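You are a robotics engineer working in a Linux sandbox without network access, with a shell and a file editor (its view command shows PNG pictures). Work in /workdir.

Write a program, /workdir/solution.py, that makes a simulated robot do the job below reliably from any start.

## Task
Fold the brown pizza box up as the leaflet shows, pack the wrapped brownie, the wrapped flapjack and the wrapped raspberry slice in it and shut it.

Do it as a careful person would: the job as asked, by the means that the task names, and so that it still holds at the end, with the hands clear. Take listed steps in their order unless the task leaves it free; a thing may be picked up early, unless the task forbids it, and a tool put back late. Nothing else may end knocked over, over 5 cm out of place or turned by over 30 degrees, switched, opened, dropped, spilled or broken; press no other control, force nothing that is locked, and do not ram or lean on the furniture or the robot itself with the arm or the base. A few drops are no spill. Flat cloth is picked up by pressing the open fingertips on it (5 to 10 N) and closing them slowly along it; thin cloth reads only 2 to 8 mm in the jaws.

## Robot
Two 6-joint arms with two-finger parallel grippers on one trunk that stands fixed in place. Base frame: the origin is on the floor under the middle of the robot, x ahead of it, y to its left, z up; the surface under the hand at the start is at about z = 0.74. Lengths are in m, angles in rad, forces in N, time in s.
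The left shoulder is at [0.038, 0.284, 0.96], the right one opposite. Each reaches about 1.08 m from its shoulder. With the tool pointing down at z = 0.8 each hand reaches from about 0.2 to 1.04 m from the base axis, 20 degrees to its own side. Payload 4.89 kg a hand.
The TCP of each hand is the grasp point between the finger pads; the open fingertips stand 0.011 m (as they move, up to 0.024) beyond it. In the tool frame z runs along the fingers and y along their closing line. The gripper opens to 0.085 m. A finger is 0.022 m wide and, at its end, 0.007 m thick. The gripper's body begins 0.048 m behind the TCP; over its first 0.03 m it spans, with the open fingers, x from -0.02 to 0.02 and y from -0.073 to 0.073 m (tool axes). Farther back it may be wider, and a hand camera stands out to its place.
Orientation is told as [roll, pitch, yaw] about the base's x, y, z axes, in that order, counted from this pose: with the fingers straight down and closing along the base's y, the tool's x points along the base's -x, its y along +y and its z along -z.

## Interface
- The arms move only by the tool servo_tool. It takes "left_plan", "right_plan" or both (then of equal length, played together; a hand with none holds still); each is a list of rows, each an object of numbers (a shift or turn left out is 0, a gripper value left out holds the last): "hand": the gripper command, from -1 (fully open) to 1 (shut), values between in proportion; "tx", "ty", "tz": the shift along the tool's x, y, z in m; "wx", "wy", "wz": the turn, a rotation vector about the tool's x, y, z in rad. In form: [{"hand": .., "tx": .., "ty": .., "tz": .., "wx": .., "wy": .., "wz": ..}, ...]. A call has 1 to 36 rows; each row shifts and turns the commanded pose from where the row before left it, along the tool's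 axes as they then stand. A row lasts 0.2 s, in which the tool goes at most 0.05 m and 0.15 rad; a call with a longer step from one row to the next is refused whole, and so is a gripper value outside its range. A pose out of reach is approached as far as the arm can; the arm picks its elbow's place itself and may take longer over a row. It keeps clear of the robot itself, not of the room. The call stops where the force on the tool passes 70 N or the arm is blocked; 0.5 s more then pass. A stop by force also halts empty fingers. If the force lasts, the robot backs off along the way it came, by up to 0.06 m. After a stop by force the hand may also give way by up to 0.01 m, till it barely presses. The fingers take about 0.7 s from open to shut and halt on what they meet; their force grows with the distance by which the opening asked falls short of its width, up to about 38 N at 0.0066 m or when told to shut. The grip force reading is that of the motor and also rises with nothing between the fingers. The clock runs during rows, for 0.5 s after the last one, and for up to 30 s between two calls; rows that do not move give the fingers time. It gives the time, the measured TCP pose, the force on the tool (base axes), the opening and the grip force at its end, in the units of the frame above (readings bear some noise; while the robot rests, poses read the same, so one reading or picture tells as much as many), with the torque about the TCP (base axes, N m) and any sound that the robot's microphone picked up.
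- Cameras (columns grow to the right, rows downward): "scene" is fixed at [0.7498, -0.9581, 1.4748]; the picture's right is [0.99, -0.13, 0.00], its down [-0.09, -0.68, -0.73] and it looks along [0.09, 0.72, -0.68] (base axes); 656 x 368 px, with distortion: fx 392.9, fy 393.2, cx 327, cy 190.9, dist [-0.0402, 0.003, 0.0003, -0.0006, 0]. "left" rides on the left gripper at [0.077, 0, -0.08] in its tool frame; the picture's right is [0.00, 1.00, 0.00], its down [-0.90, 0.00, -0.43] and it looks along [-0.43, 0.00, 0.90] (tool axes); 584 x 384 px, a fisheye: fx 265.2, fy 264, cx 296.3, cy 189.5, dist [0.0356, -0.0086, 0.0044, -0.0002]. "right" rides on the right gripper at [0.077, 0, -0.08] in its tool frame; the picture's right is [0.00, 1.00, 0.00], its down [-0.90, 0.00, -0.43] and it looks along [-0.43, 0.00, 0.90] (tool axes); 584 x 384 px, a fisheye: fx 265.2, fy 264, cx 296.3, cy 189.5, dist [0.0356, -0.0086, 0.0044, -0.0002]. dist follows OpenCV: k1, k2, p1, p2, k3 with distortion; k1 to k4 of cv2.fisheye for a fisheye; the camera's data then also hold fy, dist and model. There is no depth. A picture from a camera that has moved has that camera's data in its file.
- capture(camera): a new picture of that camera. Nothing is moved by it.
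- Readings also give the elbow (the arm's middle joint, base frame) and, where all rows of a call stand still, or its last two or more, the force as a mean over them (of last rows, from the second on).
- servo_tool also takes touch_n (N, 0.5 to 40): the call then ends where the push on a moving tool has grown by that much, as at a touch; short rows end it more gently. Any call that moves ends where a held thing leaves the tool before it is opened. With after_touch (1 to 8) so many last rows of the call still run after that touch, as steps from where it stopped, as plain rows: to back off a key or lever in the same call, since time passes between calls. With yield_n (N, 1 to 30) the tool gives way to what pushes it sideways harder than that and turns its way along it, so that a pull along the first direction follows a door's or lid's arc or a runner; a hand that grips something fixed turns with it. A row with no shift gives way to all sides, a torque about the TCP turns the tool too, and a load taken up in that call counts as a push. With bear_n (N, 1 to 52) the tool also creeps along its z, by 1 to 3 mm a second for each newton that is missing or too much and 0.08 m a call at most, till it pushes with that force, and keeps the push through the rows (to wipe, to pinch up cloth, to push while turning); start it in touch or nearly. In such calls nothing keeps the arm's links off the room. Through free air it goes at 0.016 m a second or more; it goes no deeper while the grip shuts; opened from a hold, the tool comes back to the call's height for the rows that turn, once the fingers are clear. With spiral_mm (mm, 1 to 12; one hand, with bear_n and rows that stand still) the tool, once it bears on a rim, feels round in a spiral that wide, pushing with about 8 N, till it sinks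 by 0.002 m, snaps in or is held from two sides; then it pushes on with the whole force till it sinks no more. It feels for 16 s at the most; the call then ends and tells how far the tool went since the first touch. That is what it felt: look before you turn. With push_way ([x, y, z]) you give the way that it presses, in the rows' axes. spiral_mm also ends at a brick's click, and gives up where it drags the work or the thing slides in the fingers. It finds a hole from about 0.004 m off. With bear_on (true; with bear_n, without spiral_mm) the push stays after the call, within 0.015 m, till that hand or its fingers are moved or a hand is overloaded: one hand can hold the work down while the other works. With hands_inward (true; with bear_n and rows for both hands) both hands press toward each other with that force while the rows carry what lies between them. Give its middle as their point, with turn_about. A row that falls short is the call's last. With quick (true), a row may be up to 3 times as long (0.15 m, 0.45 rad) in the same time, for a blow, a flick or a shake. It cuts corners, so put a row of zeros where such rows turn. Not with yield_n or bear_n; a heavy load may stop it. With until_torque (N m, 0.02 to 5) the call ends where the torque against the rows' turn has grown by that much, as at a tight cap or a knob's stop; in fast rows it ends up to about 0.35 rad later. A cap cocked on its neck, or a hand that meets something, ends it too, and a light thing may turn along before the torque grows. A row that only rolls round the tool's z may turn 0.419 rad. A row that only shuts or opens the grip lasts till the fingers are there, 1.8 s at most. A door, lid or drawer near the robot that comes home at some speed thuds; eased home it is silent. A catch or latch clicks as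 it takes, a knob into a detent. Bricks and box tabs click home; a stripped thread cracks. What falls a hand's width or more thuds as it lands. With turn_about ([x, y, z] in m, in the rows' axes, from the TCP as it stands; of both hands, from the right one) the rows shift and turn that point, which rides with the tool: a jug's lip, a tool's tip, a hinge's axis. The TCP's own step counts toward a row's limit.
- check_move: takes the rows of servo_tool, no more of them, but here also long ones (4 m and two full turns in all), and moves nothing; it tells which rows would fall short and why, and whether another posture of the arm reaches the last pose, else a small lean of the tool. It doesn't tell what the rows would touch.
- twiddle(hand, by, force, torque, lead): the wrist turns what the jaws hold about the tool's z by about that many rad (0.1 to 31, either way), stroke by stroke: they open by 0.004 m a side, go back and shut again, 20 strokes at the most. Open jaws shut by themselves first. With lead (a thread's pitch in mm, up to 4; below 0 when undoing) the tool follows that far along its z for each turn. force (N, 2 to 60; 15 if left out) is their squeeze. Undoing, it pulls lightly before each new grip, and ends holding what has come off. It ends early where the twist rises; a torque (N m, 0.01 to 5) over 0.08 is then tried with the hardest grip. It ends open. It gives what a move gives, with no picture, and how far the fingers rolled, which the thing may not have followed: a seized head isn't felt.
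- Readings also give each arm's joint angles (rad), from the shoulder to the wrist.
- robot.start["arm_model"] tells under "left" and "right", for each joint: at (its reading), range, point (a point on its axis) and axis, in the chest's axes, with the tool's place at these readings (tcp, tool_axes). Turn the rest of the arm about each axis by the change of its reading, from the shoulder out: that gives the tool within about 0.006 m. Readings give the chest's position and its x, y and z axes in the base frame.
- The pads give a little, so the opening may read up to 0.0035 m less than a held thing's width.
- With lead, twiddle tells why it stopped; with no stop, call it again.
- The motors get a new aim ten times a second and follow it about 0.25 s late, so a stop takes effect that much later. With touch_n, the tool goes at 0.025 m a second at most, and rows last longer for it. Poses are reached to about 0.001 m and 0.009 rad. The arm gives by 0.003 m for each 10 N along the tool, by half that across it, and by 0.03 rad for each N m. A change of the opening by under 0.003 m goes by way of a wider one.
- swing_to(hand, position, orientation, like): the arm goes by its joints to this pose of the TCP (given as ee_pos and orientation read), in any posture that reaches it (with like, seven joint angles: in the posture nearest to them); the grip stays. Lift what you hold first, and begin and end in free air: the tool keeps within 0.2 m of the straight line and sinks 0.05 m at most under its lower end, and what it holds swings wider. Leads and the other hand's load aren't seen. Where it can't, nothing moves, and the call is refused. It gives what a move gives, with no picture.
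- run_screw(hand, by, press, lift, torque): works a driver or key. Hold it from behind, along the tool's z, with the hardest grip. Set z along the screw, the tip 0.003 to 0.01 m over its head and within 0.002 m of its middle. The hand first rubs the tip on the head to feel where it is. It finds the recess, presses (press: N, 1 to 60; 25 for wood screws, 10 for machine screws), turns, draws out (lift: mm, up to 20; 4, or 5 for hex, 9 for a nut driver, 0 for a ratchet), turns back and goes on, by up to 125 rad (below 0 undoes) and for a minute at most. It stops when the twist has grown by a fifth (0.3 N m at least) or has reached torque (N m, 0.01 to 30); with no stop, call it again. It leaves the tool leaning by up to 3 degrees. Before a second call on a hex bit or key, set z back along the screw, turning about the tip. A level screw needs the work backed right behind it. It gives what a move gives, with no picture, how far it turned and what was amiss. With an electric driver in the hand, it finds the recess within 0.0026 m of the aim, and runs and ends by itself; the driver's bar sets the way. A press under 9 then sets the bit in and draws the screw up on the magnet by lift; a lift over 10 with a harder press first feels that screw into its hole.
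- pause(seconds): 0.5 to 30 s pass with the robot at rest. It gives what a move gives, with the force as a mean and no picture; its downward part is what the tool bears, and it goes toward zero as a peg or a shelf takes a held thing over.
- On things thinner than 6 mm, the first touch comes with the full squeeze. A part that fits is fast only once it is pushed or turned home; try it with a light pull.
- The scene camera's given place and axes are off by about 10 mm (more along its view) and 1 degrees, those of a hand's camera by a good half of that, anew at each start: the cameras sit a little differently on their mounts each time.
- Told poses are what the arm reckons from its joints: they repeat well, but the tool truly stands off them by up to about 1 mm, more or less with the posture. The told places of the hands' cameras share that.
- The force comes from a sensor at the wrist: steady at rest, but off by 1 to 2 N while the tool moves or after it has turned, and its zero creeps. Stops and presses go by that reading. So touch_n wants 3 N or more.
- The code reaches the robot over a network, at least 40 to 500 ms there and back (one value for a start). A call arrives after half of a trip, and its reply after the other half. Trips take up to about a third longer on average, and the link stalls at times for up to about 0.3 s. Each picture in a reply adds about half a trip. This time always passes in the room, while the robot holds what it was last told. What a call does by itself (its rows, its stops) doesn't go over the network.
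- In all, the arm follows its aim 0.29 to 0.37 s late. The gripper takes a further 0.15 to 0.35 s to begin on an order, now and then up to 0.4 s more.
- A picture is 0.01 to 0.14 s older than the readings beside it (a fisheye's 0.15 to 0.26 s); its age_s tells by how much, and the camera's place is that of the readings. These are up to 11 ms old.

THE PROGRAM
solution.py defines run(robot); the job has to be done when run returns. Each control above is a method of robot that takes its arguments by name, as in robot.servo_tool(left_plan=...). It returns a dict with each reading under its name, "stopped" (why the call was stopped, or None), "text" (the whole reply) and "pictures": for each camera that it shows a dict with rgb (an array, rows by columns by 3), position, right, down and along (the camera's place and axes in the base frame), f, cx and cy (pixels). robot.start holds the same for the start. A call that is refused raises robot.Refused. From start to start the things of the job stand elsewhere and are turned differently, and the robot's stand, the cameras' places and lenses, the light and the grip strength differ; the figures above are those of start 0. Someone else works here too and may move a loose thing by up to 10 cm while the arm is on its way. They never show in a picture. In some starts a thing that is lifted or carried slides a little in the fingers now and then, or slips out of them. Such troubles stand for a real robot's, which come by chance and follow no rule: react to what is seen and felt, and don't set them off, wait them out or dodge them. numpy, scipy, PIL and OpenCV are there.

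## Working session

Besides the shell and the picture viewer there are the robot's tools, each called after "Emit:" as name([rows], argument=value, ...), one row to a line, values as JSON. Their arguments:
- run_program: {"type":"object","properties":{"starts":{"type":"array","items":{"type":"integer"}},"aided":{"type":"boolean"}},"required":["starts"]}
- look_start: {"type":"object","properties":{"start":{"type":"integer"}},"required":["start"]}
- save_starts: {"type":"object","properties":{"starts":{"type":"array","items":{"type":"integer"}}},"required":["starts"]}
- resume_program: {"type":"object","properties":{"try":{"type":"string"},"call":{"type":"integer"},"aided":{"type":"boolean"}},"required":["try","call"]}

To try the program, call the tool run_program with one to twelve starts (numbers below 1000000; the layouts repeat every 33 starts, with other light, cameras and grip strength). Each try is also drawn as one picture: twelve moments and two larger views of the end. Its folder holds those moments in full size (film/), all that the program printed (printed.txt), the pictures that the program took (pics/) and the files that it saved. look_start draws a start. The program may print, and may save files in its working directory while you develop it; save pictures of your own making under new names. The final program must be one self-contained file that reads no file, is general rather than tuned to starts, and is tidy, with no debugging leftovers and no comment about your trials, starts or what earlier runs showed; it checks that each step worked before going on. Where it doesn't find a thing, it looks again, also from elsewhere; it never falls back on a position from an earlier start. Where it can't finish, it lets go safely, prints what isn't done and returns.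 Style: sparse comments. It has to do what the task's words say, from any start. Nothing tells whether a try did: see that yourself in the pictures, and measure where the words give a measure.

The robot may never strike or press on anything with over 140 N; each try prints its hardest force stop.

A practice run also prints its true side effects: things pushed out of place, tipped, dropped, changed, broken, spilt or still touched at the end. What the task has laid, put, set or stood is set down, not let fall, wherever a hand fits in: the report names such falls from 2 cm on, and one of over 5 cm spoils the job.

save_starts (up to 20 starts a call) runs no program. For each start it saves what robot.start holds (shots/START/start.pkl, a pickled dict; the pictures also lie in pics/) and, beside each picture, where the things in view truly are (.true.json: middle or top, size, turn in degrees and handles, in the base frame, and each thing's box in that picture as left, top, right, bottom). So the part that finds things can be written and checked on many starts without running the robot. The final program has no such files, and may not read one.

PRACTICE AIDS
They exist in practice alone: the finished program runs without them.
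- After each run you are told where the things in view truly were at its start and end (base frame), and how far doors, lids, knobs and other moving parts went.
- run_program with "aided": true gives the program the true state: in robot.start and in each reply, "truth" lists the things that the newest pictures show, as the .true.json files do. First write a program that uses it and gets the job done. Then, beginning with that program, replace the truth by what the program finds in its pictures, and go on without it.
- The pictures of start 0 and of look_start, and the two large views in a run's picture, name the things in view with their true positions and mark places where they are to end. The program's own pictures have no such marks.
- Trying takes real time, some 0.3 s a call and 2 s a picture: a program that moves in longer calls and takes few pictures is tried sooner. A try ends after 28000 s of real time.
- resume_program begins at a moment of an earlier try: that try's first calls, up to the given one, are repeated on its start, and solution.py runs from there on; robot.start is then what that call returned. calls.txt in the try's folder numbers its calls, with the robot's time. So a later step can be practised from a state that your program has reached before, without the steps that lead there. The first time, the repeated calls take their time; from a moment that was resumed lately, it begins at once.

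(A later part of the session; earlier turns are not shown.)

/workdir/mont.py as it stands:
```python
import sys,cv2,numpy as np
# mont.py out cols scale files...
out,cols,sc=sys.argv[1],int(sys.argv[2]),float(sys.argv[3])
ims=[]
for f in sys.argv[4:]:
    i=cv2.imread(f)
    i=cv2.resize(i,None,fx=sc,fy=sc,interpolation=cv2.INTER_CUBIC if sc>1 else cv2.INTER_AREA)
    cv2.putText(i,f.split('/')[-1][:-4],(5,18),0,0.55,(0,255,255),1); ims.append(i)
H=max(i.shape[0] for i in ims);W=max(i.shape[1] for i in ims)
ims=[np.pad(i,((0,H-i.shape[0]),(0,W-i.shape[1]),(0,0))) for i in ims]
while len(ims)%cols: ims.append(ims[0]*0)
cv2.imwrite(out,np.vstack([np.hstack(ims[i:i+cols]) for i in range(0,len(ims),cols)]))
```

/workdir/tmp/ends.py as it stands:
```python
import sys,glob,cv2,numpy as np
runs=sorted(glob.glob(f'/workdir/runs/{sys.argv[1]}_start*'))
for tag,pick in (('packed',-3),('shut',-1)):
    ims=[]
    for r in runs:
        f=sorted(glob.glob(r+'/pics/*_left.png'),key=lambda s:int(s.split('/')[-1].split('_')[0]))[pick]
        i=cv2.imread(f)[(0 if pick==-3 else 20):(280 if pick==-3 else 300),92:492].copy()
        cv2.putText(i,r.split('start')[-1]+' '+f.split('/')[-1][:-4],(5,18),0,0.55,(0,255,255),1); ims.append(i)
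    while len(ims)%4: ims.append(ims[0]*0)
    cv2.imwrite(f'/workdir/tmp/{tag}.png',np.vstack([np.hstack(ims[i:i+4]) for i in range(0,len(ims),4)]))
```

Emit:
run_program(starts=[2056,2057,2058,2059,2060,2061,2062,2063,2064,2065,2066,2067])

```text
start 2056: the program ran to its end; ended at 1241 s after 683 calls; force stops 0; side effects: none; picture: runs/074_start2056/film.png
truly, at the start (base frame, m): brown pizza box middle [0.752, -0.263, 0.741], turned 169.0 degrees; wrapped brownie middle [0.672, 0.09, 0.751], turned 142.0 degrees; brown pizza box inside top [0.752, -0.264, 0.743], turned 169.0 degrees; wrapped flapjack middle [0.818, 0.07, 0.751], turned -78.0 degrees; wrapped raspberry slice middle [0.943, 0.091, 0.751], turned 24.0 degrees; brown pizza box right side middle [0.637, -0.239, 0.741], turned to 0.0 degrees (shut 90.0, open 0.0); brown pizza box right back ear middle [0.613, -0.359, 0.741], turned to 0.0 degrees (shut 90.0, open 0.0); brown pizza box back wall middle [0.728, -0.382, 0.741], turned to -0.0 degrees (shut 90.0, open 0.0); brown pizza box right front ear middle [0.662, -0.119, 0.741], turned to -0.0 degrees (shut 90.0, open 0.0); brown pizza box right lid wing middle [0.599, -0.479, 0.741], turned to 0.0 degrees (shut 90.0, open 0.0); brown pizza box lid middle [0.705, -0.497, 0.741], turned to 0.0 degrees (shut 90.0, open 0.0); brown pizza box front wall middle [0.776, -0.143, 0.741], turned to -0.0 degrees (shut 90.0, open 0.0); brown pizza box wall top middle [0.782, -0.114, 0.741], turned to -0.0 degrees (shut 90.0, open 0.0); brown pizza box left side middle [0.867, -0.286, 0.741], turned to 0.0 degrees (shut 90.0, open 0.0); brown pizza box left back ear middle [0.843, -0.405, 0.741], turned to 0.0 degrees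 (shut 90.0, open 0.0); brown pizza box inner wall middle [0.788, -0.087, 0.741], turned to 0.0 degrees (shut 90.0, open 0.0)
truly, at the end (base frame, m): brown pizza box middle [0.745, -0.005, 0.741], turned 180.0 degrees; brown pizza box right back ear middle [0.681, -0.098, 0.767], turned to 89.5 degrees (shut 90.0, open 0.0); brown pizza box wall top middle [0.746, 0.088, 0.792], turned to 91.5 degrees (shut 90.0, open 0.0); brown pizza box back wall middle [0.745, -0.103, 0.767], turned to 87.5 degrees (shut 90.0, open 0.0); brown pizza box front wall middle [0.746, 0.092, 0.767], turned to 89.4 degrees (shut 90.0, open 0.0); brown pizza box inner wall middle [0.746, 0.084, 0.767], turned to 87.7 degrees (shut 90.0, open 0.0); brown pizza box lid flap middle [0.746, 0.08, 0.772], turned to 87.2 degrees (shut 90.0, open 0.0)
truly, parts that move: brown pizza box right side turns from 90 (shut) to 0 (open) degrees: 0 at the start, 0 to 142.1 on the way, 89.5 at the end; brown pizza box right back ear turns from 90 (shut) to 0 (open) degrees: 0 at the start, -16.6 to 154.1 on the way, 89.5 at the end; brown pizza box back wall turns from 90 (shut) to 0 (open) degrees: -0 at the start, -1.6 to 90.5 on the way, 87.5 at the end; brown pizza box right front ear turns from 90 (shut) to 0 (open) degrees: -0 at the start, -16.6 to 152.5 on the way, 89.6 at the end; brown pizza box right lid wing turns from 90 (shut) to 0 (open) degrees: 0 at the start, 0 to 156.2 on the way, 88.4 at the end; brown pizza box lid turns from 90 (shut) to 0 (open) degrees: 0 at the start, -2.5 to 92.4 on the way, 92.4 at the end; brown pizza box front wall turns from 90 (shut) to 0 (open) degrees: -0 at the start, -0.1 to 90.5 on the way, 89.4 at the end; brown pizza box wall top turns from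 90 (shut) to 0 (open) degrees: -0 at the start, -0.2 to 93.1 on the way, 91.5 at the end
Could not fold the wings up yet: the wing stands at only 0 degrees.
The box is folded, packed and shut.

start 2057: the program ran to its end; ended at 1208 s after 615 calls; force stops 0; side effects: none; picture: runs/074_start2057/film.png
truly, at the start (base frame, m): brown pizza box middle [0.773, -0.22, 0.741], turned -178.0 degrees; wrapped brownie middle [0.709, 0.106, 0.751], turned 44.0 degrees; brown pizza box inside top [0.773, -0.222, 0.743], turned -178.0 degrees; wrapped flapjack middle [0.843, 0.102, 0.751], turned -100.0 degrees; wrapped raspberry slice middle [0.994, 0.152, 0.751], turned 154.0 degrees; brown pizza box right side middle [0.656, -0.225, 0.741], turned to 0.0 degrees (shut 90.0, open 0.0); brown pizza box right back ear middle [0.66, -0.346, 0.741], turned to 0.0 degrees (shut 90.0, open 0.0); brown pizza box right front ear middle [0.651, -0.102, 0.741], turned to -0.0 degrees (shut 90.0, open 0.0); brown pizza box back wall middle [0.777, -0.342, 0.741], turned to -0.0 degrees (shut 90.0, open 0.0); brown pizza box right lid wing middle [0.675, -0.467, 0.741], turned to 0.0 degrees (shut 90.0, open 0.0); brown pizza box front wall middle [0.768, -0.098, 0.741], turned to -0.0 degrees (shut 90.0, open 0.0); brown pizza box wall top middle [0.767, -0.069, 0.741], turned to -0.0 degrees (shut 90.0, open 0.0); brown pizza box lid middle [0.782, -0.459, 0.741], turned to 0.0 degrees (shut 90.0, open 0.0); brown pizza box inner wall middle [0.766, -0.041, 0.741], turned to 0.0 degrees (shut 90.0, open 0.0); brown pizza box left side middle [0.89, -0.216, 0.741], turned to 0.0 degrees (shut 90.0, open 0.0); brown pizza box left back ear middle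 [0.894, -0.337, 0.741], turned to 0.0 degrees (shut 90.0, open 0.0)
truly, at the end (base frame, m): brown pizza box middle [0.747, -0.006, 0.741], turned 178.0 degrees; brown pizza box wall top middle [0.75, 0.088, 0.792], turned to 92.3 degrees (shut 90.0, open 0.0); brown pizza box back wall middle [0.744, -0.104, 0.767], turned to 87.5 degrees (shut 90.0, open 0.0); brown pizza box front wall middle [0.75, 0.091, 0.767], turned to 89.4 degrees (shut 90.0, open 0.0); brown pizza box lid flap middle [0.75, 0.079, 0.773], turned to 87.5 degrees (shut 90.0, open 0.0)
truly, parts that move: brown pizza box right side turns from 90 (shut) to 0 (open) degrees: 0 at the start, -0.1 to 143.5 on the way, 89.5 at the end; brown pizza box right back ear turns from 90 (shut) to 0 (open) degrees: 0 at the start, -20.4 to 154.9 on the way, 89.5 at the end; brown pizza box right front ear turns from 90 (shut) to 0 (open) degrees: -0 at the start, -20.5 to 154.1 on the way, 89.6 at the end; brown pizza box back wall turns from 90 (shut) to 0 (open) degrees: -0 at the start, -0.9 to 90.5 on the way, 87.5 at the end; brown pizza box right lid wing turns from 90 (shut) to 0 (open) degrees: 0 at the start, 0 to 154.9 on the way, 88 at the end; brown pizza box front wall turns from 90 (shut) to 0 (open) degrees: -0 at the start, -0.1 to 90.6 on the way, 89.4 at the end; brown pizza box wall top turns from 90 (shut) to 0 (open) degrees: -0 at the start, -0 to 95 on the way, 92.3 at the end; brown pizza box lid turns from 90 (shut) to 0 (open) degrees: 0 at the start, -2.3 to 92.1 on the way, 92.1 at the end
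The box is folded, packed and shut.

start 2058: the program ran to its end; ended at 1210 s after 569 calls; force stops 0; side effects: none; picture: runs/074_start2058/film.png
truly, at the start (base frame, m): brown pizza box middle [0.768, -0.138, 0.741], turned -169.0 degrees; wrapped brownie middle [0.732, 0.164, 0.751], turned 65.0 degrees; brown pizza box inside top [0.768, -0.14, 0.743], turned -169.0 degrees; wrapped flapjack middle [0.879, 0.103, 0.751], turned 99.0 degrees; wrapped raspberry slice middle [1.03, 0.038, 0.751], turned -81.0 degrees; brown pizza box right back ear middle [0.676, -0.279, 0.741], turned to 0.0 degrees (shut 90.0, open 0.0); brown pizza box right side middle [0.653, -0.16, 0.741], turned to 0.0 degrees (shut 90.0, open 0.0); brown pizza box back wall middle [0.791, -0.258, 0.741], turned to -0.0 degrees (shut 90.0, open 0.0); brown pizza box right lid wing middle [0.707, -0.396, 0.741], turned to 0.0 degrees (shut 90.0, open 0.0); brown pizza box right front ear middle [0.631, -0.039, 0.741], turned to -0.0 degrees (shut 90.0, open 0.0); brown pizza box inner wall middle [0.735, 0.038, 0.741], turned to 0.0 degrees (shut 90.0, open 0.0); brown pizza box lid middle [0.812, -0.373, 0.741], turned to 0.0 degrees (shut 90.0, open 0.0); brown pizza box wall top middle [0.74, 0.011, 0.741], turned to -0.0 degrees (shut 90.0, open 0.0); brown pizza box front wall middle [0.746, -0.018, 0.741], turned to -0.0 degrees (shut 90.0, open 0.0); brown pizza box left back ear middle [0.906, -0.236, 0.741], turned to 0.0 degrees (shut 90.0, open 0.0); brown pizza box left side middle [0.883, -0.117, 0.741], turned to 0.0 degrees (shut 90.0, open 0.0)
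truly, at the end (base frame, m): brown pizza box middle [0.748, 0.0, 0.741], turned 179.0 degrees; brown pizza box wall top middle [0.75, 0.094, 0.792], turned to 92.4 degrees (shut 90.0, open 0.0); brown pizza box back wall middle [0.746, -0.098, 0.767], turned to 87.5 degrees (shut 90.0, open 0.0); brown pizza box front wall middle [0.75, 0.097, 0.767], turned to 89.5 degrees (shut 90.0, open 0.0); brown pizza box inner wall middle [0.75, 0.09, 0.767], turned to 86.8 degrees (shut 90.0, open 0.0); brown pizza box lid flap middle [0.75, 0.085, 0.771], turned to 87.2 degrees (shut 90.0, open 0.0)
truly, parts that move: brown pizza box right back ear turns from 90 (shut) to 0 (open) degrees: 0 at the start, -20.8 to 157.8 on the way, 89.8 at the end; brown pizza box right side turns from 90 (shut) to 0 (open) degrees: 0 at the start, -0.2 to 143.6 on the way, 89.5 at the end; brown pizza box back wall turns from 90 (shut) to 0 (open) degrees: -0 at the start, -1.3 to 90.5 on the way, 87.5 at the end; brown pizza box right lid wing turns from 90 (shut) to 0 (open) degrees: 0 at the start, 0 to 157 on the way, 90.7 at the end; brown pizza box right front ear turns from 90 (shut) to 0 (open) degrees: -0 at the start, -20.8 to 154.2 on the way, 89.6 at the end; brown pizza box inner wall turns from 90 (shut) to 0 (open) degrees: 0 at the start, 0 to 125.5 on the way, 86.8 at the end; brown pizza box lid turns from 90 (shut) to 0 (open) degrees: 0 at the start, -2.4 to 92.5 on the way, 92.5 at the end; brown pizza box wall top turns from 90 (shut) to 0 (open) degrees: -0 at the start, -0 to 93.6 on the way, 92.4 at the end
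The box is folded, packed and shut.

start 2059: the program ran to its end; ended at 999 s after 552 calls; force stops 0; side effects: none; picture: runs/074_start2059/film.png
truly, at the start (base frame, m): brown pizza box middle [0.77, -0.15, 0.741], turned 174.0 degrees; wrapped brownie middle [0.662, 0.227, 0.751], turned -92.0 degrees; brown pizza box inside top [0.77, -0.152, 0.743], turned 174.0 degrees; wrapped flapjack middle [0.823, 0.178, 0.751], turned -174.0 degrees; wrapped raspberry slice middle [1.022, 0.149, 0.751], turned 116.0 degrees; brown pizza box right back ear middle [0.64, -0.258, 0.741], turned to 0.0 degrees (shut 90.0, open 0.0); brown pizza box right lid wing middle [0.637, -0.38, 0.741], turned to 0.0 degrees (shut 90.0, open 0.0); brown pizza box right side middle [0.654, -0.137, 0.741], turned to 0.0 degrees (shut 90.0, open 0.0); brown pizza box back wall middle [0.757, -0.272, 0.741], turned to -0.0 degrees (shut 90.0, open 0.0); brown pizza box lid middle [0.744, -0.388, 0.741], turned to 0.0 degrees (shut 90.0, open 0.0); brown pizza box lid flap middle [0.731, -0.5, 0.741], turned to 0.0 degrees (shut 90.0, open 0.0); brown pizza box right front ear middle [0.668, -0.016, 0.741], turned to -0.0 degrees (shut 90.0, open 0.0); brown pizza box left lid wing middle [0.85, -0.404, 0.741], turned to 0.0 degrees (shut 90.0, open 0.0); brown pizza box left back ear middle [0.873, -0.284, 0.741], turned to 0.0 degrees (shut 90.0, open 0.0); brown pizza box front wall middle [0.784, -0.029, 0.741], turned to -0.0 degrees (shut 90.0, open 0.0)
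truly, at the end (base frame, m): brown pizza box middle [0.743, -0.007, 0.741], turned 180.0 degrees; brown pizza box wall top middle [0.744, 0.087, 0.792], turned to 91.9 degrees (shut 90.0, open 0.0); brown pizza box back wall middle [0.743, -0.105, 0.767], turned to 87.5 degrees (shut 90.0, open 0.0); brown pizza box front wall middle [0.744, 0.09, 0.767], turned to 89.4 degrees (shut 90.0, open 0.0); brown pizza box inner wall middle [0.744, 0.083, 0.767], turned to 87.3 degrees (shut 90.0, open 0.0); brown pizza box lid flap middle [0.744, 0.078, 0.771], turned to 87.1 degrees (shut 90.0, open 0.0)
truly, parts that move: brown pizza box right back ear turns from 90 (shut) to 0 (open) degrees: 0 at the start, -16.5 to 154.8 on the way, 89.6 at the end; brown pizza box right lid wing turns from 90 (shut) to 0 (open) degrees: 0 at the start, 0 to 154.3 on the way, 89.4 at the end; brown pizza box right side turns from 90 (shut) to 0 (open) degrees: 0 at the start, 0 to 142 on the way, 89.5 at the end; brown pizza box back wall turns from 90 (shut) to 0 (open) degrees: -0 at the start, -1.6 to 90.5 on the way, 87.5 at the end; brown pizza box lid turns from 90 (shut) to 0 (open) degrees: 0 at the start, -2.4 to 92.5 on the way, 92.5 at the end; brown pizza box lid flap turns from 90 (shut) to 0 (open) degrees: 0 at the start, 0 to 112 on the way, 87.1 at the end; brown pizza box right front ear turns from 90 (shut) to 0 (open) degrees: -0 at the start, -16.5 to 154.5 on the way, 89.6 at the end; brown pizza box left lid wing turns from 90 (shut) to 0 (open) degrees: 0 at the start, 0 to 155.2 on the way, 92.4 at the end
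The box is folded, packed and shut.

start 2060: the program ran to its end; ended at 1253 s after 612 calls; force stops 0; side effects: none; picture: runs/074_start2060/film.png
truly, at the start (base frame, m): brown pizza box middle [0.792, -0.228, 0.741], turned 147.0 degrees; wrapped brownie middle [0.733, 0.141, 0.751], turned 159.0 degrees; brown pizza box inside top [0.791, -0.23, 0.743], turned 147.0 degrees; wrapped flapjack middle [0.821, 0.261, 0.751], turned 65.0 degrees; wrapped raspberry slice middle [0.964, 0.092, 0.751], turned 73.0 degrees; brown pizza box right back ear middle [0.627, -0.266, 0.741], turned to 0.0 degrees (shut 90.0, open 0.0); brown pizza box right lid wing middle [0.569, -0.373, 0.741], turned to 0.0 degrees (shut 90.0, open 0.0); brown pizza box back wall middle [0.725, -0.331, 0.741], turned to -0.0 degrees (shut 90.0, open 0.0); brown pizza box lid middle [0.661, -0.429, 0.741], turned to 0.0 degrees (shut 90.0, open 0.0); brown pizza box right side middle [0.694, -0.164, 0.741], turned to 0.0 degrees (shut 90.0, open 0.0); brown pizza box lid flap middle [0.599, -0.523, 0.741], turned to 0.0 degrees (shut 90.0, open 0.0); brown pizza box left lid wing middle [0.749, -0.49, 0.741], turned to 0.0 degrees (shut 90.0, open 0.0); brown pizza box left back ear middle [0.823, -0.394, 0.741], turned to 0.0 degrees (shut 90.0, open 0.0); brown pizza box left side middle [0.89, -0.292, 0.741], turned to 0.0 degrees (shut 90.0, open 0.0); brown pizza box right front ear middle [0.761, -0.062, 0.741], turned to -0.0 degrees (shut 90.0, open 0.0); brown pizza box front wall middle [0.859, -0.126, 0.741], turned to -0.0 degrees (shut 90.0, open 0.0)
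truly, at the end (base frame, m): brown pizza box middle [0.744, -0.006, 0.741], turned 179.0 degrees; brown pizza box wall top middle [0.746, 0.087, 0.792], turned to 92.2 degrees (shut 90.0, open 0.0); brown pizza box back wall middle [0.742, -0.104, 0.767], turned to 87.5 degrees (shut 90.0, open 0.0); brown pizza box front wall middle [0.746, 0.09, 0.767], turned to 89.4 degrees (shut 90.0, open 0.0); brown pizza box inner wall middle [0.746, 0.083, 0.767], turned to 87.0 degrees (shut 90.0, open 0.0); brown pizza box lid flap middle [0.745, 0.079, 0.771], turned to 87.1 degrees (shut 90.0, open 0.0)
truly, parts that move: brown pizza box right back ear turns from 90 (shut) to 0 (open) degrees: 0 at the start, -15.8 to 154.6 on the way, 89.4 at the end; brown pizza box right lid wing turns from 90 (shut) to 0 (open) degrees: 0 at the start, 0 to 153.8 on the way, 89.2 at the end; brown pizza box back wall turns from 90 (shut) to 0 (open) degrees: -0 at the start, -1.3 to 90.5 on the way, 87.5 at the end; brown pizza box lid turns from 90 (shut) to 0 (open) degrees: 0 at the start, -2.4 to 92.6 on the way, 92.6 at the end; brown pizza box right side turns from 90 (shut) to 0 (open) degrees: 0 at the start, 0 to 141.8 on the way, 89.5 at the end; brown pizza box lid flap turns from 90 (shut) to 0 (open) degrees: 0 at the start, 0 to 113.2 on the way, 87.1 at the end; brown pizza box left lid wing turns from 90 (shut) to 0 (open) degrees: 0 at the start, 0 to 155.7 on the way, 92.5 at the end; brown pizza box left back ear turns from 90 (shut) to 0 (open) degrees: 0 at the start, -14.3 to 153.2 on the way, 89.4 at the end
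The box is folded, packed and shut.

start 2061: the program ran to its end; ended at 1415 s after 676 calls; force stops 0; side effects: none; picture: runs/074_start2061/film.png
truly, at the start (base frame, m): brown pizza box middle [0.765, -0.219, 0.741], turned 169.0 degrees; wrapped brownie middle [0.637, 0.067, 0.751], turned -101.0 degrees; brown pizza box inside top [0.765, -0.221, 0.743], turned 169.0 degrees; wrapped flapjack middle [0.796, 0.208, 0.751], turned 58.0 degrees; wrapped raspberry slice middle [0.947, 0.162, 0.751], turned -130.0 degrees; brown pizza box right back ear middle [0.626, -0.315, 0.741], turned to 0.0 degrees (shut 90.0, open 0.0); brown pizza box right lid wing middle [0.612, -0.436, 0.741], turned to 0.0 degrees (shut 90.0, open 0.0); brown pizza box right side middle [0.65, -0.196, 0.741], turned to 0.0 degrees (shut 90.0, open 0.0); brown pizza box back wall middle [0.741, -0.339, 0.741], turned to -0.0 degrees (shut 90.0, open 0.0); brown pizza box lid middle [0.718, -0.454, 0.741], turned to 0.0 degrees (shut 90.0, open 0.0); brown pizza box right front ear middle [0.675, -0.076, 0.741], turned to -0.0 degrees (shut 90.0, open 0.0); brown pizza box lid flap middle [0.696, -0.564, 0.741], turned to 0.0 degrees (shut 90.0, open 0.0); brown pizza box left back ear middle [0.856, -0.362, 0.741], turned to 0.0 degrees (shut 90.0, open 0.0); brown pizza box front wall middle [0.789, -0.099, 0.741], turned to -0.0 degrees (shut 90.0, open 0.0); brown pizza box left lid wing middle [0.822, -0.478, 0.741], turned to 0.0 degrees (shut 90.0, open 0.0)
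truly, at the end (base frame, m): brown pizza box wall top middle [0.742, 0.085, 0.792], turned to 92.3 degrees (shut 90.0, open 0.0); brown pizza box back wall middle [0.742, -0.106, 0.767], turned to 87.5 degrees (shut 90.0, open 0.0); brown pizza box front wall middle [0.742, 0.088, 0.767], turned to 89.4 degrees (shut 90.0, open 0.0); brown pizza box inner wall middle [0.742, 0.081, 0.767], turned to 86.9 degrees (shut 90.0, open 0.0); brown pizza box lid flap middle [0.742, 0.077, 0.772], turned to 87.3 degrees (shut 90.0, open 0.0)
truly, parts that move: brown pizza box right back ear turns from 90 (shut) to 0 (open) degrees: 0 at the start, -18.3 to 157.7 on the way, 89.7 at the end; brown pizza box right lid wing turns from 90 (shut) to 0 (open) degrees: 0 at the start, 0 to 154.6 on the way, 89.3 at the end; brown pizza box right side turns from 90 (shut) to 0 (open) degrees: 0 at the start, 0 to 142.7 on the way, 89.5 at the end; brown pizza box back wall turns from 90 (shut) to 0 (open) degrees: -0 at the start, -0.9 to 90.5 on the way, 87.5 at the end; brown pizza box lid turns from 90 (shut) to 0 (open) degrees: 0 at the start, -2.3 to 92.4 on the way, 92.4 at the end; brown pizza box right front ear turns from 90 (shut) to 0 (open) degrees: -0 at the start, -18.3 to 153.4 on the way, 89.6 at the end; brown pizza box lid flap turns from 90 (shut) to 0 (open) degrees: 0 at the start, 0 to 112.8 on the way, 87.3 at the end; brown pizza box left back ear turns from 90 (shut) to 0 (open) degrees: 0 at the start, -16.6 to 153.3 on the way, 89.4 at the end
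Could not fold the sides up yet: the side stands at only 0 degrees.
Could not fold the sides up yet: the side stands at only 0 degrees.
The box is folded, packed and shut.

start 2062: the program ran to its end; ended at 1246 s after 640 calls; force stops 0; side effects: none; picture: runs/074_start2062/film.png
truly, at the start (base frame, m): brown pizza box middle [0.761, -0.283, 0.741], turned 151.0 degrees; wrapped brownie middle [0.714, 0.25, 0.751], turned 57.0 degrees; brown pizza box inside top [0.76, -0.284, 0.743], turned 151.0 degrees; wrapped flapjack middle [0.835, 0.13, 0.751], turned 173.0 degrees; wrapped raspberry slice middle [0.882, -0.007, 0.751], turned 82.0 degrees; brown pizza box right back ear middle [0.6, -0.334, 0.741], turned to 0.0 degrees (shut 90.0, open 0.0); brown pizza box right lid wing middle [0.551, -0.445, 0.741], turned to 0.0 degrees (shut 90.0, open 0.0); brown pizza box right side middle [0.658, -0.227, 0.741], turned to 0.0 degrees (shut 90.0, open 0.0); brown pizza box back wall middle [0.703, -0.39, 0.741], turned to -0.0 degrees (shut 90.0, open 0.0); brown pizza box lid middle [0.647, -0.493, 0.741], turned to -0.0 degrees (shut 90.0, open 0.0); brown pizza box right front ear middle [0.717, -0.119, 0.741], turned to -0.0 degrees (shut 90.0, open 0.0); brown pizza box left back ear middle [0.806, -0.445, 0.741], turned to 0.0 degrees (shut 90.0, open 0.0); brown pizza box lid flap middle [0.593, -0.592, 0.741], turned to 0.0 degrees (shut 90.0, open 0.0); brown pizza box left lid wing middle [0.739, -0.547, 0.741], turned to 0.0 degrees (shut 90.0, open 0.0); brown pizza box front wall middle [0.819, -0.175, 0.741], turned to -0.0 degrees (shut 90.0, open 0.0); brown pizza box left side middle [0.864, -0.338, 0.741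], turned to 0.0 degrees (shut 90.0, open 0.0)
truly, at the end (base frame, m): brown pizza box middle [0.743, -0.007, 0.741], turned 180.0 degrees; brown pizza box right back ear middle [0.68, -0.1, 0.767], turned to 89.4 degrees (shut 90.0, open 0.0); brown pizza box wall top middle [0.743, 0.086, 0.792], turned to 92.4 degrees (shut 90.0, open 0.0); brown pizza box back wall middle [0.743, -0.105, 0.767], turned to 87.5 degrees (shut 90.0, open 0.0); brown pizza box front wall middle [0.743, 0.09, 0.767], turned to 89.5 degrees (shut 90.0, open 0.0); brown pizza box inner wall middle [0.743, 0.083, 0.767], turned to 86.8 degrees (shut 90.0, open 0.0); brown pizza box lid flap middle [0.743, 0.078, 0.771], turned to 87.1 degrees (shut 90.0, open 0.0)
truly, parts that move: brown pizza box right back ear turns from 90 (shut) to 0 (open) degrees: 0 at the start, -16.9 to 154.3 on the way, 89.4 at the end; brown pizza box right lid wing turns from 90 (shut) to 0 (open) degrees: 0 at the start, 0 to 154.7 on the way, 90.4 at the end; brown pizza box right side turns from 90 (shut) to 0 (open) degrees: 0 at the start, 0 to 142.2 on the way, 89.5 at the end; brown pizza box back wall turns from 90 (shut) to 0 (open) degrees: -0 at the start, -1.2 to 90.5 on the way, 87.5 at the end; brown pizza box lid turns from 90 (shut) to 0 (open) degrees: -0 at the start, -2.4 to 92.6 on the way, 92.6 at the end; brown pizza box right front ear turns from 90 (shut) to 0 (open) degrees: -0 at the start, -16.9 to 153.5 on the way, 89.6 at the end; brown pizza box left back ear turns from 90 (shut) to 0 (open) degrees: 0 at the start, -15 to 156.9 on the way, 89.4 at the end; brown pizza box lid flap turns from 90 (shut) to 0 (open) degrees: 0 at the start, 0 to 110.7 on the way, 87.1 at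 the end
The box is folded, packed and shut.

start 2063: the program ran to its end; ended at 1075 s after 626 calls; force stops 0; side effects: none; picture: runs/074_start2063/film.png
truly, at the start (base frame, m): brown pizza box middle [0.82, -0.293, 0.741], turned 174.0 degrees; wrapped brownie middle [0.659, 0.015, 0.751], turned 15.0 degrees; brown pizza box inside top [0.819, -0.295, 0.743], turned 174.0 degrees; wrapped flapjack middle [0.785, 0.077, 0.751], turned -115.0 degrees; wrapped raspberry slice middle [0.931, 0.084, 0.751], turned 111.0 degrees; brown pizza box right side middle [0.703, -0.281, 0.741], turned to 0.0 degrees (shut 90.0, open 0.0); brown pizza box right back ear middle [0.69, -0.402, 0.741], turned to 0.0 degrees (shut 90.0, open 0.0); brown pizza box right front ear middle [0.716, -0.159, 0.741], turned to -0.0 degrees (shut 90.0, open 0.0); brown pizza box right lid wing middle [0.687, -0.523, 0.741], turned to 0.0 degrees (shut 90.0, open 0.0); brown pizza box back wall middle [0.807, -0.415, 0.741], turned to -0.0 degrees (shut 90.0, open 0.0); brown pizza box front wall middle [0.832, -0.171, 0.741], turned to -0.0 degrees (shut 90.0, open 0.0); brown pizza box wall top middle [0.836, -0.143, 0.741], turned to -0.0 degrees (shut 90.0, open 0.0); brown pizza box inner wall middle [0.839, -0.114, 0.741], turned to 0.0 degrees (shut 90.0, open 0.0); brown pizza box lid middle [0.794, -0.531, 0.741], turned to 0.0 degrees (shut 90.0, open 0.0); brown pizza box left side middle [0.936, -0.305, 0.741], turned to 0.0 degrees (shut 90.0, open 0.0)
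truly, at the end (base frame, m): brown pizza box middle [0.743, -0.003, 0.741], turned 180.0 degrees; brown pizza box wall top middle [0.744, 0.09, 0.792], turned to 92.3 degrees (shut 90.0, open 0.0); brown pizza box back wall middle [0.743, -0.101, 0.767], turned to 87.5 degrees (shut 90.0, open 0.0); brown pizza box front wall middle [0.744, 0.094, 0.767], turned to 89.4 degrees (shut 90.0, open 0.0); brown pizza box lid flap middle [0.744, 0.082, 0.772], turned to 87.4 degrees (shut 90.0, open 0.0); brown pizza box inner wall middle [0.744, 0.087, 0.767], turned to 86.9 degrees (shut 90.0, open 0.0)
truly, parts that move: brown pizza box right side turns from 90 (shut) to 0 (open) degrees: 0 at the start, 0 to 142.8 on the way, 89.5 at the end; brown pizza box right back ear turns from 90 (shut) to 0 (open) degrees: 0 at the start, -18.6 to 156.4 on the way, 89.7 at the end; brown pizza box right front ear turns from 90 (shut) to 0 (open) degrees: -0 at the start, -18.7 to 153.1 on the way, 89.6 at the end; brown pizza box right lid wing turns from 90 (shut) to 0 (open) degrees: 0 at the start, 0 to 156.7 on the way, 89.5 at the end; brown pizza box back wall turns from 90 (shut) to 0 (open) degrees: -0 at the start, -1.6 to 90.5 on the way, 87.5 at the end; brown pizza box front wall turns from 90 (shut) to 0 (open) degrees: -0 at the start, -0.2 to 90.7 on the way, 89.4 at the end; brown pizza box wall top turns from 90 (shut) to 0 (open) degrees: -0 at the start, -0 to 95 on the way, 92.3 at the end; brown pizza box inner wall turns from 90 (shut) to 0 (open) degrees: 0 at the start, 0 to 126.9 on the way, 86.9 at the end
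The box is folded, packed and shut.

start 2064: the program ran to its end; ended at 1267 s after 651 calls; force stops 0; side effects: none; picture: runs/074_start2064/film.png
truly, at the start (base frame, m): brown pizza box middle [0.751, -0.242, 0.741], turned 150.0 degrees; wrapped brownie middle [0.714, 0.174, 0.751], turned 64.0 degrees; brown pizza box inside top [0.751, -0.243, 0.743], turned 150.0 degrees; wrapped flapjack middle [0.932, 0.068, 0.751], turned -110.0 degrees; wrapped raspberry slice middle [0.71, 0.04, 0.751], turned 26.0 degrees; brown pizza box right back ear middle [0.589, -0.288, 0.741], turned to 0.0 degrees (shut 90.0, open 0.0); brown pizza box right side middle [0.65, -0.183, 0.741], turned to 0.0 degrees (shut 90.0, open 0.0); brown pizza box right lid wing middle [0.537, -0.398, 0.741], turned to 0.0 degrees (shut 90.0, open 0.0); brown pizza box back wall middle [0.69, -0.348, 0.741], turned to -0.0 degrees (shut 90.0, open 0.0); brown pizza box lid middle [0.631, -0.449, 0.741], turned to 0.0 degrees (shut 90.0, open 0.0); brown pizza box right front ear middle [0.712, -0.077, 0.741], turned to -0.0 degrees (shut 90.0, open 0.0)
truly, at the end (base frame, m): brown pizza box wall top middle [0.745, 0.087, 0.792], turned to 92.3 degrees (shut 90.0, open 0.0); brown pizza box back wall middle [0.744, -0.104, 0.767], turned to 87.6 degrees (shut 90.0, open 0.0); brown pizza box front wall middle [0.745, 0.091, 0.767], turned to 89.5 degrees (shut 90.0, open 0.0); brown pizza box inner wall middle [0.745, 0.083, 0.767], turned to 86.9 degrees (shut 90.0, open 0.0); brown pizza box lid flap middle [0.745, 0.079, 0.77], turned to 87.0 degrees (shut 90.0, open 0.0)
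truly, parts that move: brown pizza box right back ear turns from 90 (shut) to 0 (open) degrees: 0 at the start, -14.8 to 154.5 on the way, 90.2 at the end; brown pizza box right side turns from 90 (shut) to 0 (open) degrees: 0 at the start, 0 to 141.7 on the way, 89.5 at the end; brown pizza box right lid wing turns from 90 (shut) to 0 (open) degrees: 0 at the start, 0 to 156 on the way, 90.2 at the end; brown pizza box back wall turns from 90 (shut) to 0 (open) degrees: -0 at the start, -1.4 to 90.5 on the way, 87.6 at the end; brown pizza box lid turns from 90 (shut) to 0 (open) degrees: 0 at the start, -2.3 to 92.7 on the way, 92.7 at the end; brown pizza box right front ear turns from 90 (shut) to 0 (open) degrees: -0 at the start, -14.8 to 152.7 on the way, 89.6 at the end; brown pizza box left side turns from 90 (shut) to 0 (open) degrees: 0 at the start, 0 to 141.2 on the way, 89.5 at the end; brown pizza box left back ear turns from 90 (shut) to 0 (open) degrees: 0 at the start, -13.7 to 156 on the way, 90.2 at the end
The box is folded, packed and shut.

start 2065: the program ran to its end; ended at 1163 s after 617 calls; force stops 0; side effects: none; picture: runs/074_start2065/film.png
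truly, at the start (base frame, m): brown pizza box middle [0.778, -0.312, 0.741], turned 154.0 degrees; wrapped brownie middle [0.664, 0.008, 0.751], turned 107.0 degrees; brown pizza box inside top [0.777, -0.314, 0.743], turned 154.0 degrees; wrapped flapjack middle [0.771, 0.11, 0.751], turned 127.0 degrees; wrapped raspberry slice middle [0.901, 0.205, 0.751], turned 20.0 degrees; brown pizza box right side middle [0.673, -0.26, 0.741], turned to 0.0 degrees (shut 90.0, open 0.0); brown pizza box right back ear middle [0.619, -0.369, 0.741], turned to 0.0 degrees (shut 90.0, open 0.0); brown pizza box back wall middle [0.724, -0.422, 0.741], turned to -0.0 degrees (shut 90.0, open 0.0); brown pizza box right front ear middle [0.728, -0.15, 0.741], turned to -0.0 degrees (shut 90.0, open 0.0); brown pizza box right lid wing middle [0.575, -0.482, 0.741], turned to 0.0 degrees (shut 90.0, open 0.0); brown pizza box front wall middle [0.832, -0.202, 0.741], turned to -0.0 degrees (shut 90.0, open 0.0); brown pizza box lid middle [0.672, -0.527, 0.741], turned to 0.0 degrees (shut 90.0, open 0.0); brown pizza box wall top middle [0.845, -0.177, 0.741], turned to -0.0 degrees (shut 90.0, open 0.0); brown pizza box left side middle [0.883, -0.364, 0.741], turned to 0.0 degrees (shut 90.0, open 0.0); brown pizza box left back ear middle [0.829, -0.473, 0.741], turned to 0.0 degrees (shut 90.0, open 0.0); brown pizza box inner wall middle [0.858, -0.151, 0.741], turned to 0.0 degrees (shut 90.0, open 0.0)
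truly, at the end (base frame, m): brown pizza box wall top middle [0.744, 0.086, 0.792], turned to 92.4 degrees (shut 90.0, open 0.0); brown pizza box back wall middle [0.741, -0.106, 0.767], turned to 87.5 degrees (shut 90.0, open 0.0); brown pizza box front wall middle [0.744, 0.089, 0.767], turned to 89.4 degrees (shut 90.0, open 0.0); brown pizza box lid flap middle [0.744, 0.077, 0.772], turned to 87.3 degrees (shut 90.0, open 0.0); brown pizza box inner wall middle [0.744, 0.082, 0.767], turned to 86.8 degrees (shut 90.0, open 0.0)
truly, parts that move: brown pizza box right side turns from 90 (shut) to 0 (open) degrees: 0 at the start, 0 to 142.3 on the way, 89.6 at the end; brown pizza box right back ear turns from 90 (shut) to 0 (open) degrees: 0 at the start, -17.3 to 156.3 on the way, 89.6 at the end; brown pizza box back wall turns from 90 (shut) to 0 (open) degrees: -0 at the start, -1.6 to 90.5 on the way, 87.5 at the end; brown pizza box right front ear turns from 90 (shut) to 0 (open) degrees: -0 at the start, -17.3 to 154.5 on the way, 89.6 at the end; brown pizza box right lid wing turns from 90 (shut) to 0 (open) degrees: 0 at the start, 0 to 155.2 on the way, 88 at the end; brown pizza box front wall turns from 90 (shut) to 0 (open) degrees: -0 at the start, -0.1 to 90.6 on the way, 89.4 at the end; brown pizza box lid turns from 90 (shut) to 0 (open) degrees: 0 at the start, -2.4 to 92.3 on the way, 92.3 at the end; brown pizza box wall top turns from 90 (shut) to 0 (open) degrees: -0 at the start, -0.1 to 94.1 on the way, 92.4 at the end
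The box is folded, packed and shut.

start 2066: the program ran to its end; ended at 1077 s after 597 calls; force stops 0; side effects: none; picture: runs/074_start2066/film.png
truly, at the start (base frame, m): brown pizza box middle [0.777, -0.172, 0.741], turned -160.0 degrees; wrapped brownie middle [0.722, 0.151, 0.751], turned -13.0 degrees; brown pizza box inside top [0.778, -0.174, 0.743], turned -160.0 degrees; wrapped flapjack middle [0.784, 0.257, 0.751], turned -158.0 degrees; wrapped raspberry slice middle [0.841, 0.128, 0.751], turned 87.0 degrees; brown pizza box right side middle [0.667, -0.212, 0.741], turned to 0.0 degrees (shut 90.0, open 0.0); brown pizza box right back ear middle [0.709, -0.326, 0.741], turned to 0.0 degrees (shut 90.0, open 0.0); brown pizza box back wall middle [0.819, -0.287, 0.741], turned to -0.0 degrees (shut 90.0, open 0.0); brown pizza box right front ear middle [0.625, -0.097, 0.741], turned to -0.0 degrees (shut 90.0, open 0.0); brown pizza box right lid wing middle [0.759, -0.437, 0.741], turned to 0.0 degrees (shut 90.0, open 0.0); brown pizza box lid middle [0.859, -0.397, 0.741], turned to 0.0 degrees (shut 90.0, open 0.0); brown pizza box front wall middle [0.735, -0.057, 0.741], turned to -0.0 degrees (shut 90.0, open 0.0); brown pizza box left side middle [0.887, -0.132, 0.741], turned to 0.0 degrees (shut 90.0, open 0.0); brown pizza box left back ear middle [0.929, -0.246, 0.741], turned to 0.0 degrees (shut 90.0, open 0.0); brown pizza box wall top middle [0.725, -0.03, 0.741], turned to -0.0 degrees (shut 90.0, open 0.0); brown pizza box inner wall middle [0.716, -0.003, 0.741], turned to 0.0 degrees (shut 90.0, open 0.0)
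truly, at the end (base frame, m): brown pizza box wall top middle [0.744, 0.089, 0.792], turned to 92.6 degrees (shut 90.0, open 0.0); brown pizza box back wall middle [0.743, -0.102, 0.767], turned to 87.5 degrees (shut 90.0, open 0.0); brown pizza box front wall middle [0.744, 0.093, 0.767], turned to 89.5 degrees (shut 90.0, open 0.0); brown pizza box inner wall middle [0.744, 0.086, 0.767], turned to 86.6 degrees (shut 90.0, open 0.0); brown pizza box lid flap middle [0.744, 0.081, 0.771], turned to 87.0 degrees (shut 90.0, open 0.0)
truly, parts that move: brown pizza box right side turns from 90 (shut) to 0 (open) degrees: 0 at the start, 0 to 142.5 on the way, 89.6 at the end; brown pizza box right back ear turns from 90 (shut) to 0 (open) degrees: 0 at the start, -17.8 to 156.4 on the way, 89.6 at the end; brown pizza box back wall turns from 90 (shut) to 0 (open) degrees: -0 at the start, -1.2 to 90.5 on the way, 87.5 at the end; brown pizza box right front ear turns from 90 (shut) to 0 (open) degrees: -0 at the start, -17.8 to 153.9 on the way, 89.6 at the end; brown pizza box right lid wing turns from 90 (shut) to 0 (open) degrees: 0 at the start, 0 to 157.1 on the way, 90 at the end; brown pizza box lid turns from 90 (shut) to 0 (open) degrees: 0 at the start, -2.2 to 92.6 on the way, 92.6 at the end; brown pizza box front wall turns from 90 (shut) to 0 (open) degrees: -0 at the start, -0.1 to 90.5 on the way, 89.5 at the end; brown pizza box left side turns from 90 (shut) to 0 (open) degrees: 0 at the start, 0 to 141.8 on the way, 89.6 at the end
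Could not pack the flapjack yet: the flapjack slipped out of the fingers.
The box is folded, packed and shut.

start 2067: the program ran to its end; ended at 1151 s after 586 calls; force stops 0; side effects: none; picture: runs/074_start2067/film.png
truly, at the start (base frame, m): brown pizza box middle [0.797, -0.197, 0.741], turned 166.0 degrees; wrapped brownie middle [0.717, 0.14, 0.751], turned 139.0 degrees; brown pizza box inside top [0.796, -0.199, 0.743], turned 166.0 degrees; wrapped flapjack middle [0.824, 0.068, 0.751], turned -72.0 degrees; wrapped raspberry slice middle [0.853, 0.242, 0.751], turned 82.0 degrees; brown pizza box right back ear middle [0.653, -0.286, 0.741], turned to 0.0 degrees (shut 90.0, open 0.0); brown pizza box right lid wing middle [0.633, -0.406, 0.741], turned to 0.0 degrees (shut 90.0, open 0.0); brown pizza box right side middle [0.683, -0.168, 0.741], turned to 0.0 degrees (shut 90.0, open 0.0); brown pizza box back wall middle [0.766, -0.316, 0.741], turned to -0.0 degrees (shut 90.0, open 0.0); brown pizza box lid middle [0.737, -0.429, 0.741], turned to 0.0 degrees (shut 90.0, open 0.0); brown pizza box right front ear middle [0.714, -0.05, 0.741], turned to -0.0 degrees (shut 90.0, open 0.0); brown pizza box lid flap middle [0.709, -0.538, 0.741], turned to 0.0 degrees (shut 90.0, open 0.0); brown pizza box left back ear middle [0.88, -0.345, 0.741], turned to 0.0 degrees (shut 90.0, open 0.0); brown pizza box left lid wing middle [0.84, -0.459, 0.741], turned to 0.0 degrees (shut 90.0, open 0.0)
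truly, at the end (base frame, m): brown pizza box middle [0.744, -0.005, 0.741], turned 180.0 degrees; brown pizza box wall top middle [0.745, 0.089, 0.792], turned to 92.4 degrees (shut 90.0, open 0.0); brown pizza box back wall middle [0.744, -0.102, 0.767], turned to 87.8 degrees (shut 90.0, open 0.0); brown pizza box front wall middle [0.745, 0.092, 0.767], turned to 89.5 degrees (shut 90.0, open 0.0); brown pizza box inner wall middle [0.745, 0.085, 0.767], turned to 86.8 degrees (shut 90.0, open 0.0)
truly, parts that move: brown pizza box right back ear turns from 90 (shut) to 0 (open) degrees: 0 at the start, -19.5 to 156.9 on the way, 90.4 at the end; brown pizza box right lid wing turns from 90 (shut) to 0 (open) degrees: 0 at the start, 0 to 156.1 on the way, 90 at the end; brown pizza box right side turns from 90 (shut) to 0 (open) degrees: 0 at the start, -0.2 to 143.1 on the way, 89.5 at the end; brown pizza box back wall turns from 90 (shut) to 0 (open) degrees: -0 at the start, -1 to 90.5 on the way, 87.8 at the end; brown pizza box lid turns from 90 (shut) to 0 (open) degrees: 0 at the start, -2.3 to 93.9 on the way, 93.9 at the end; brown pizza box right front ear turns from 90 (shut) to 0 (open) degrees: -0 at the start, -19.6 to 155.2 on the way, 89.6 at the end; brown pizza box lid flap turns from 90 (shut) to 0 (open) degrees: 0 at the start, 0 to 112.3 on the way, 85.9 at the end; brown pizza box left back ear turns from 90 (shut) to 0 (open) degrees: 0 at the start, -13.4 to 153.1 on the way, 89.5 at the end
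The box is folded, packed and shut.
```

```bash
cd /workdir && python3 tmp/ends.py 074
```

```text
(no output)
```

View /workdir/tmp/packed.png

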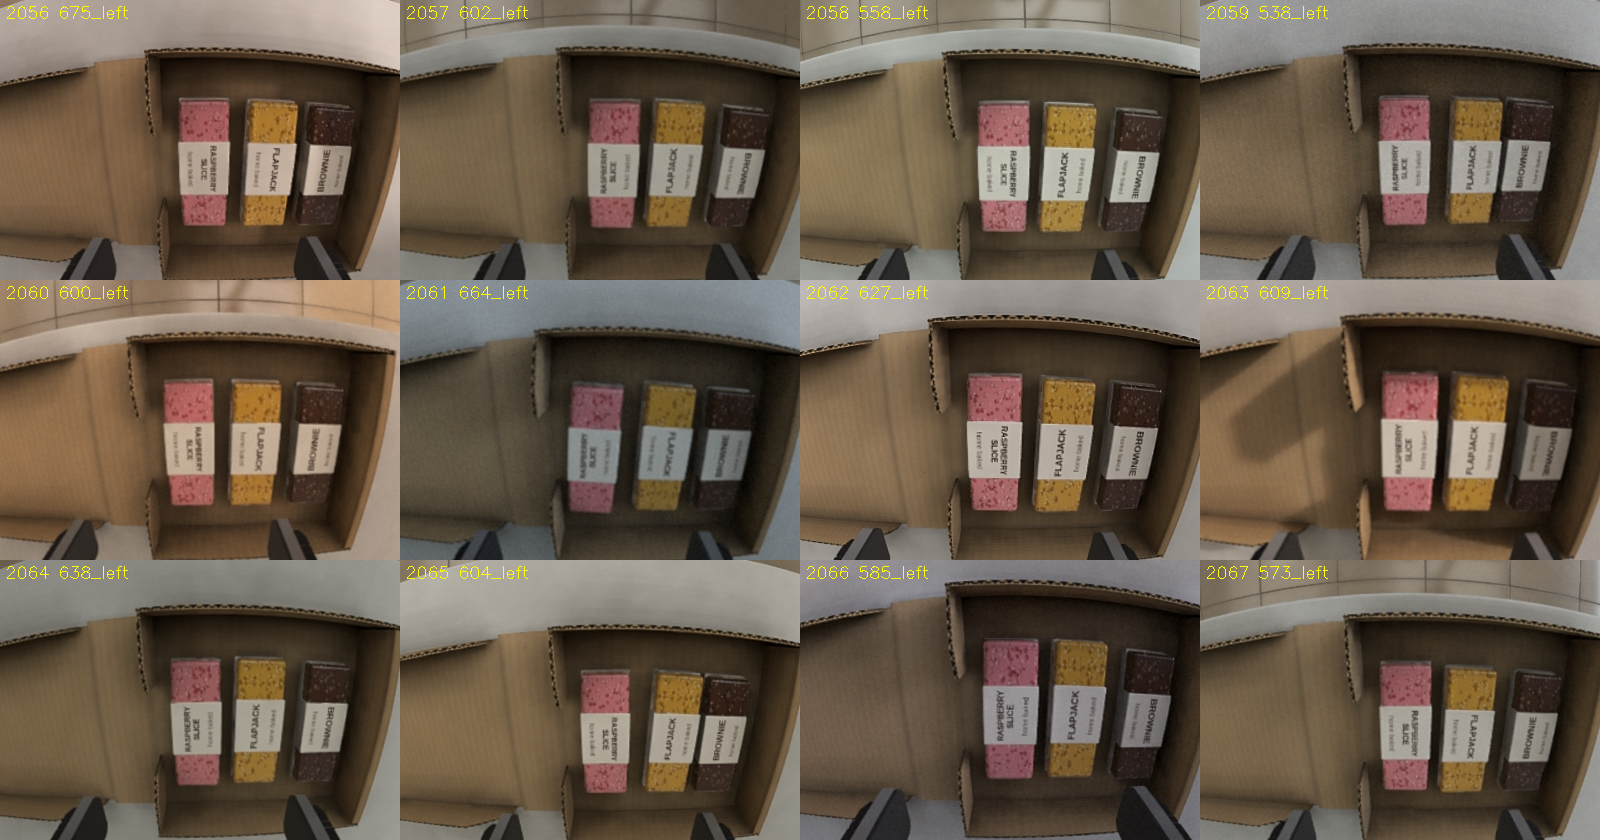

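View /workdir/tmp/shut.png

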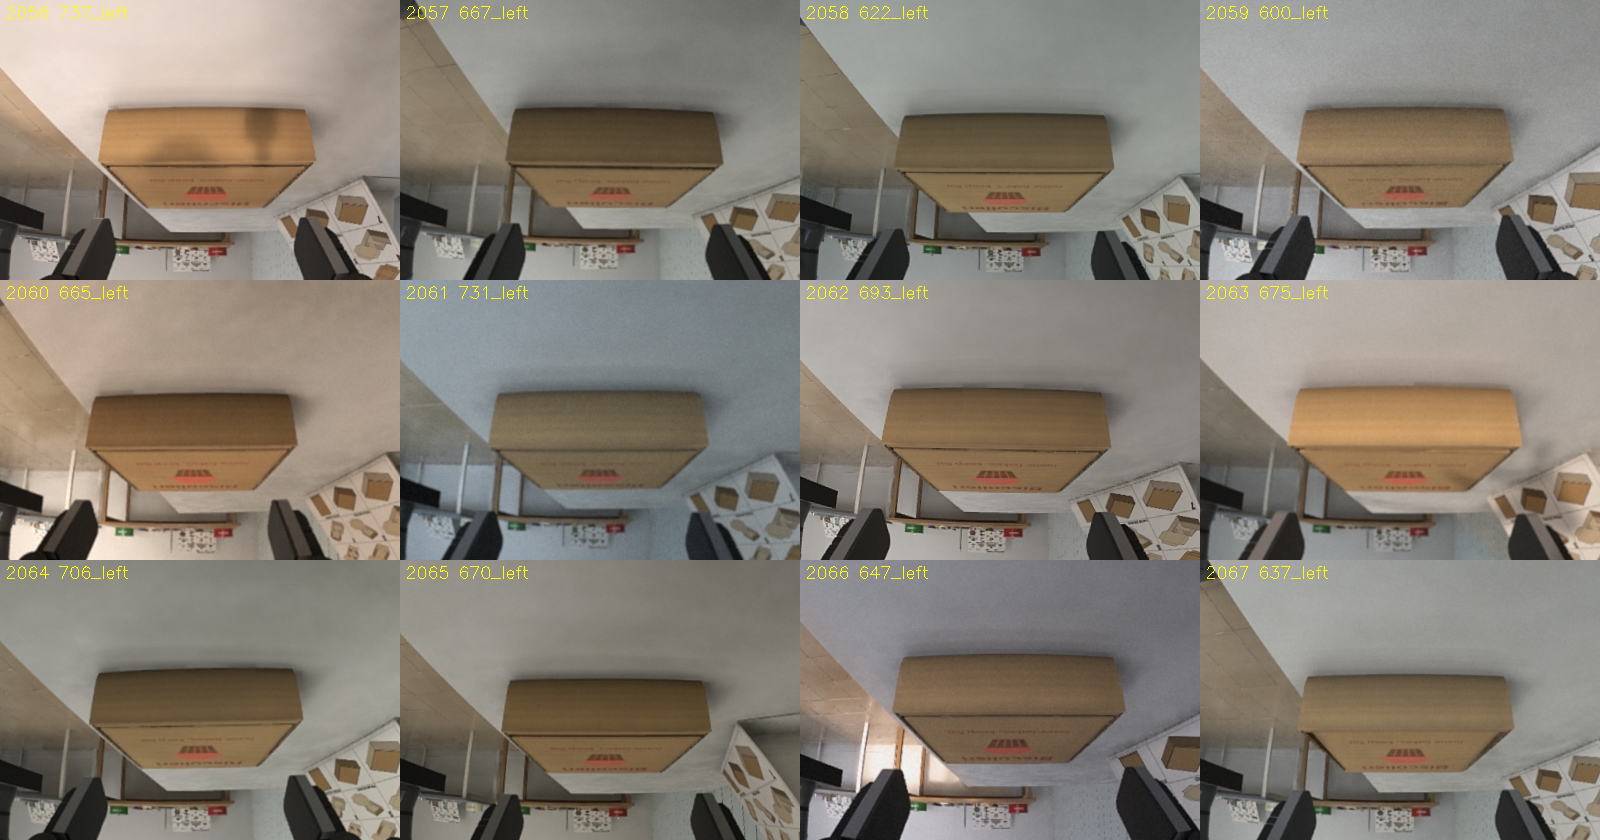

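```bash
cd /workdir && cmp solution.py runs/074_start2066/solution.py && cmp solution.py sol_074.py && echo "solution.py is the file that ran"; python3 mont.py tmp/slip66.png 5 0.55 $(ls runs/074_start2066/pics/*_left.png | tail -n 17 | head -n 15)
```

```text
solution.py is the file that ran
```

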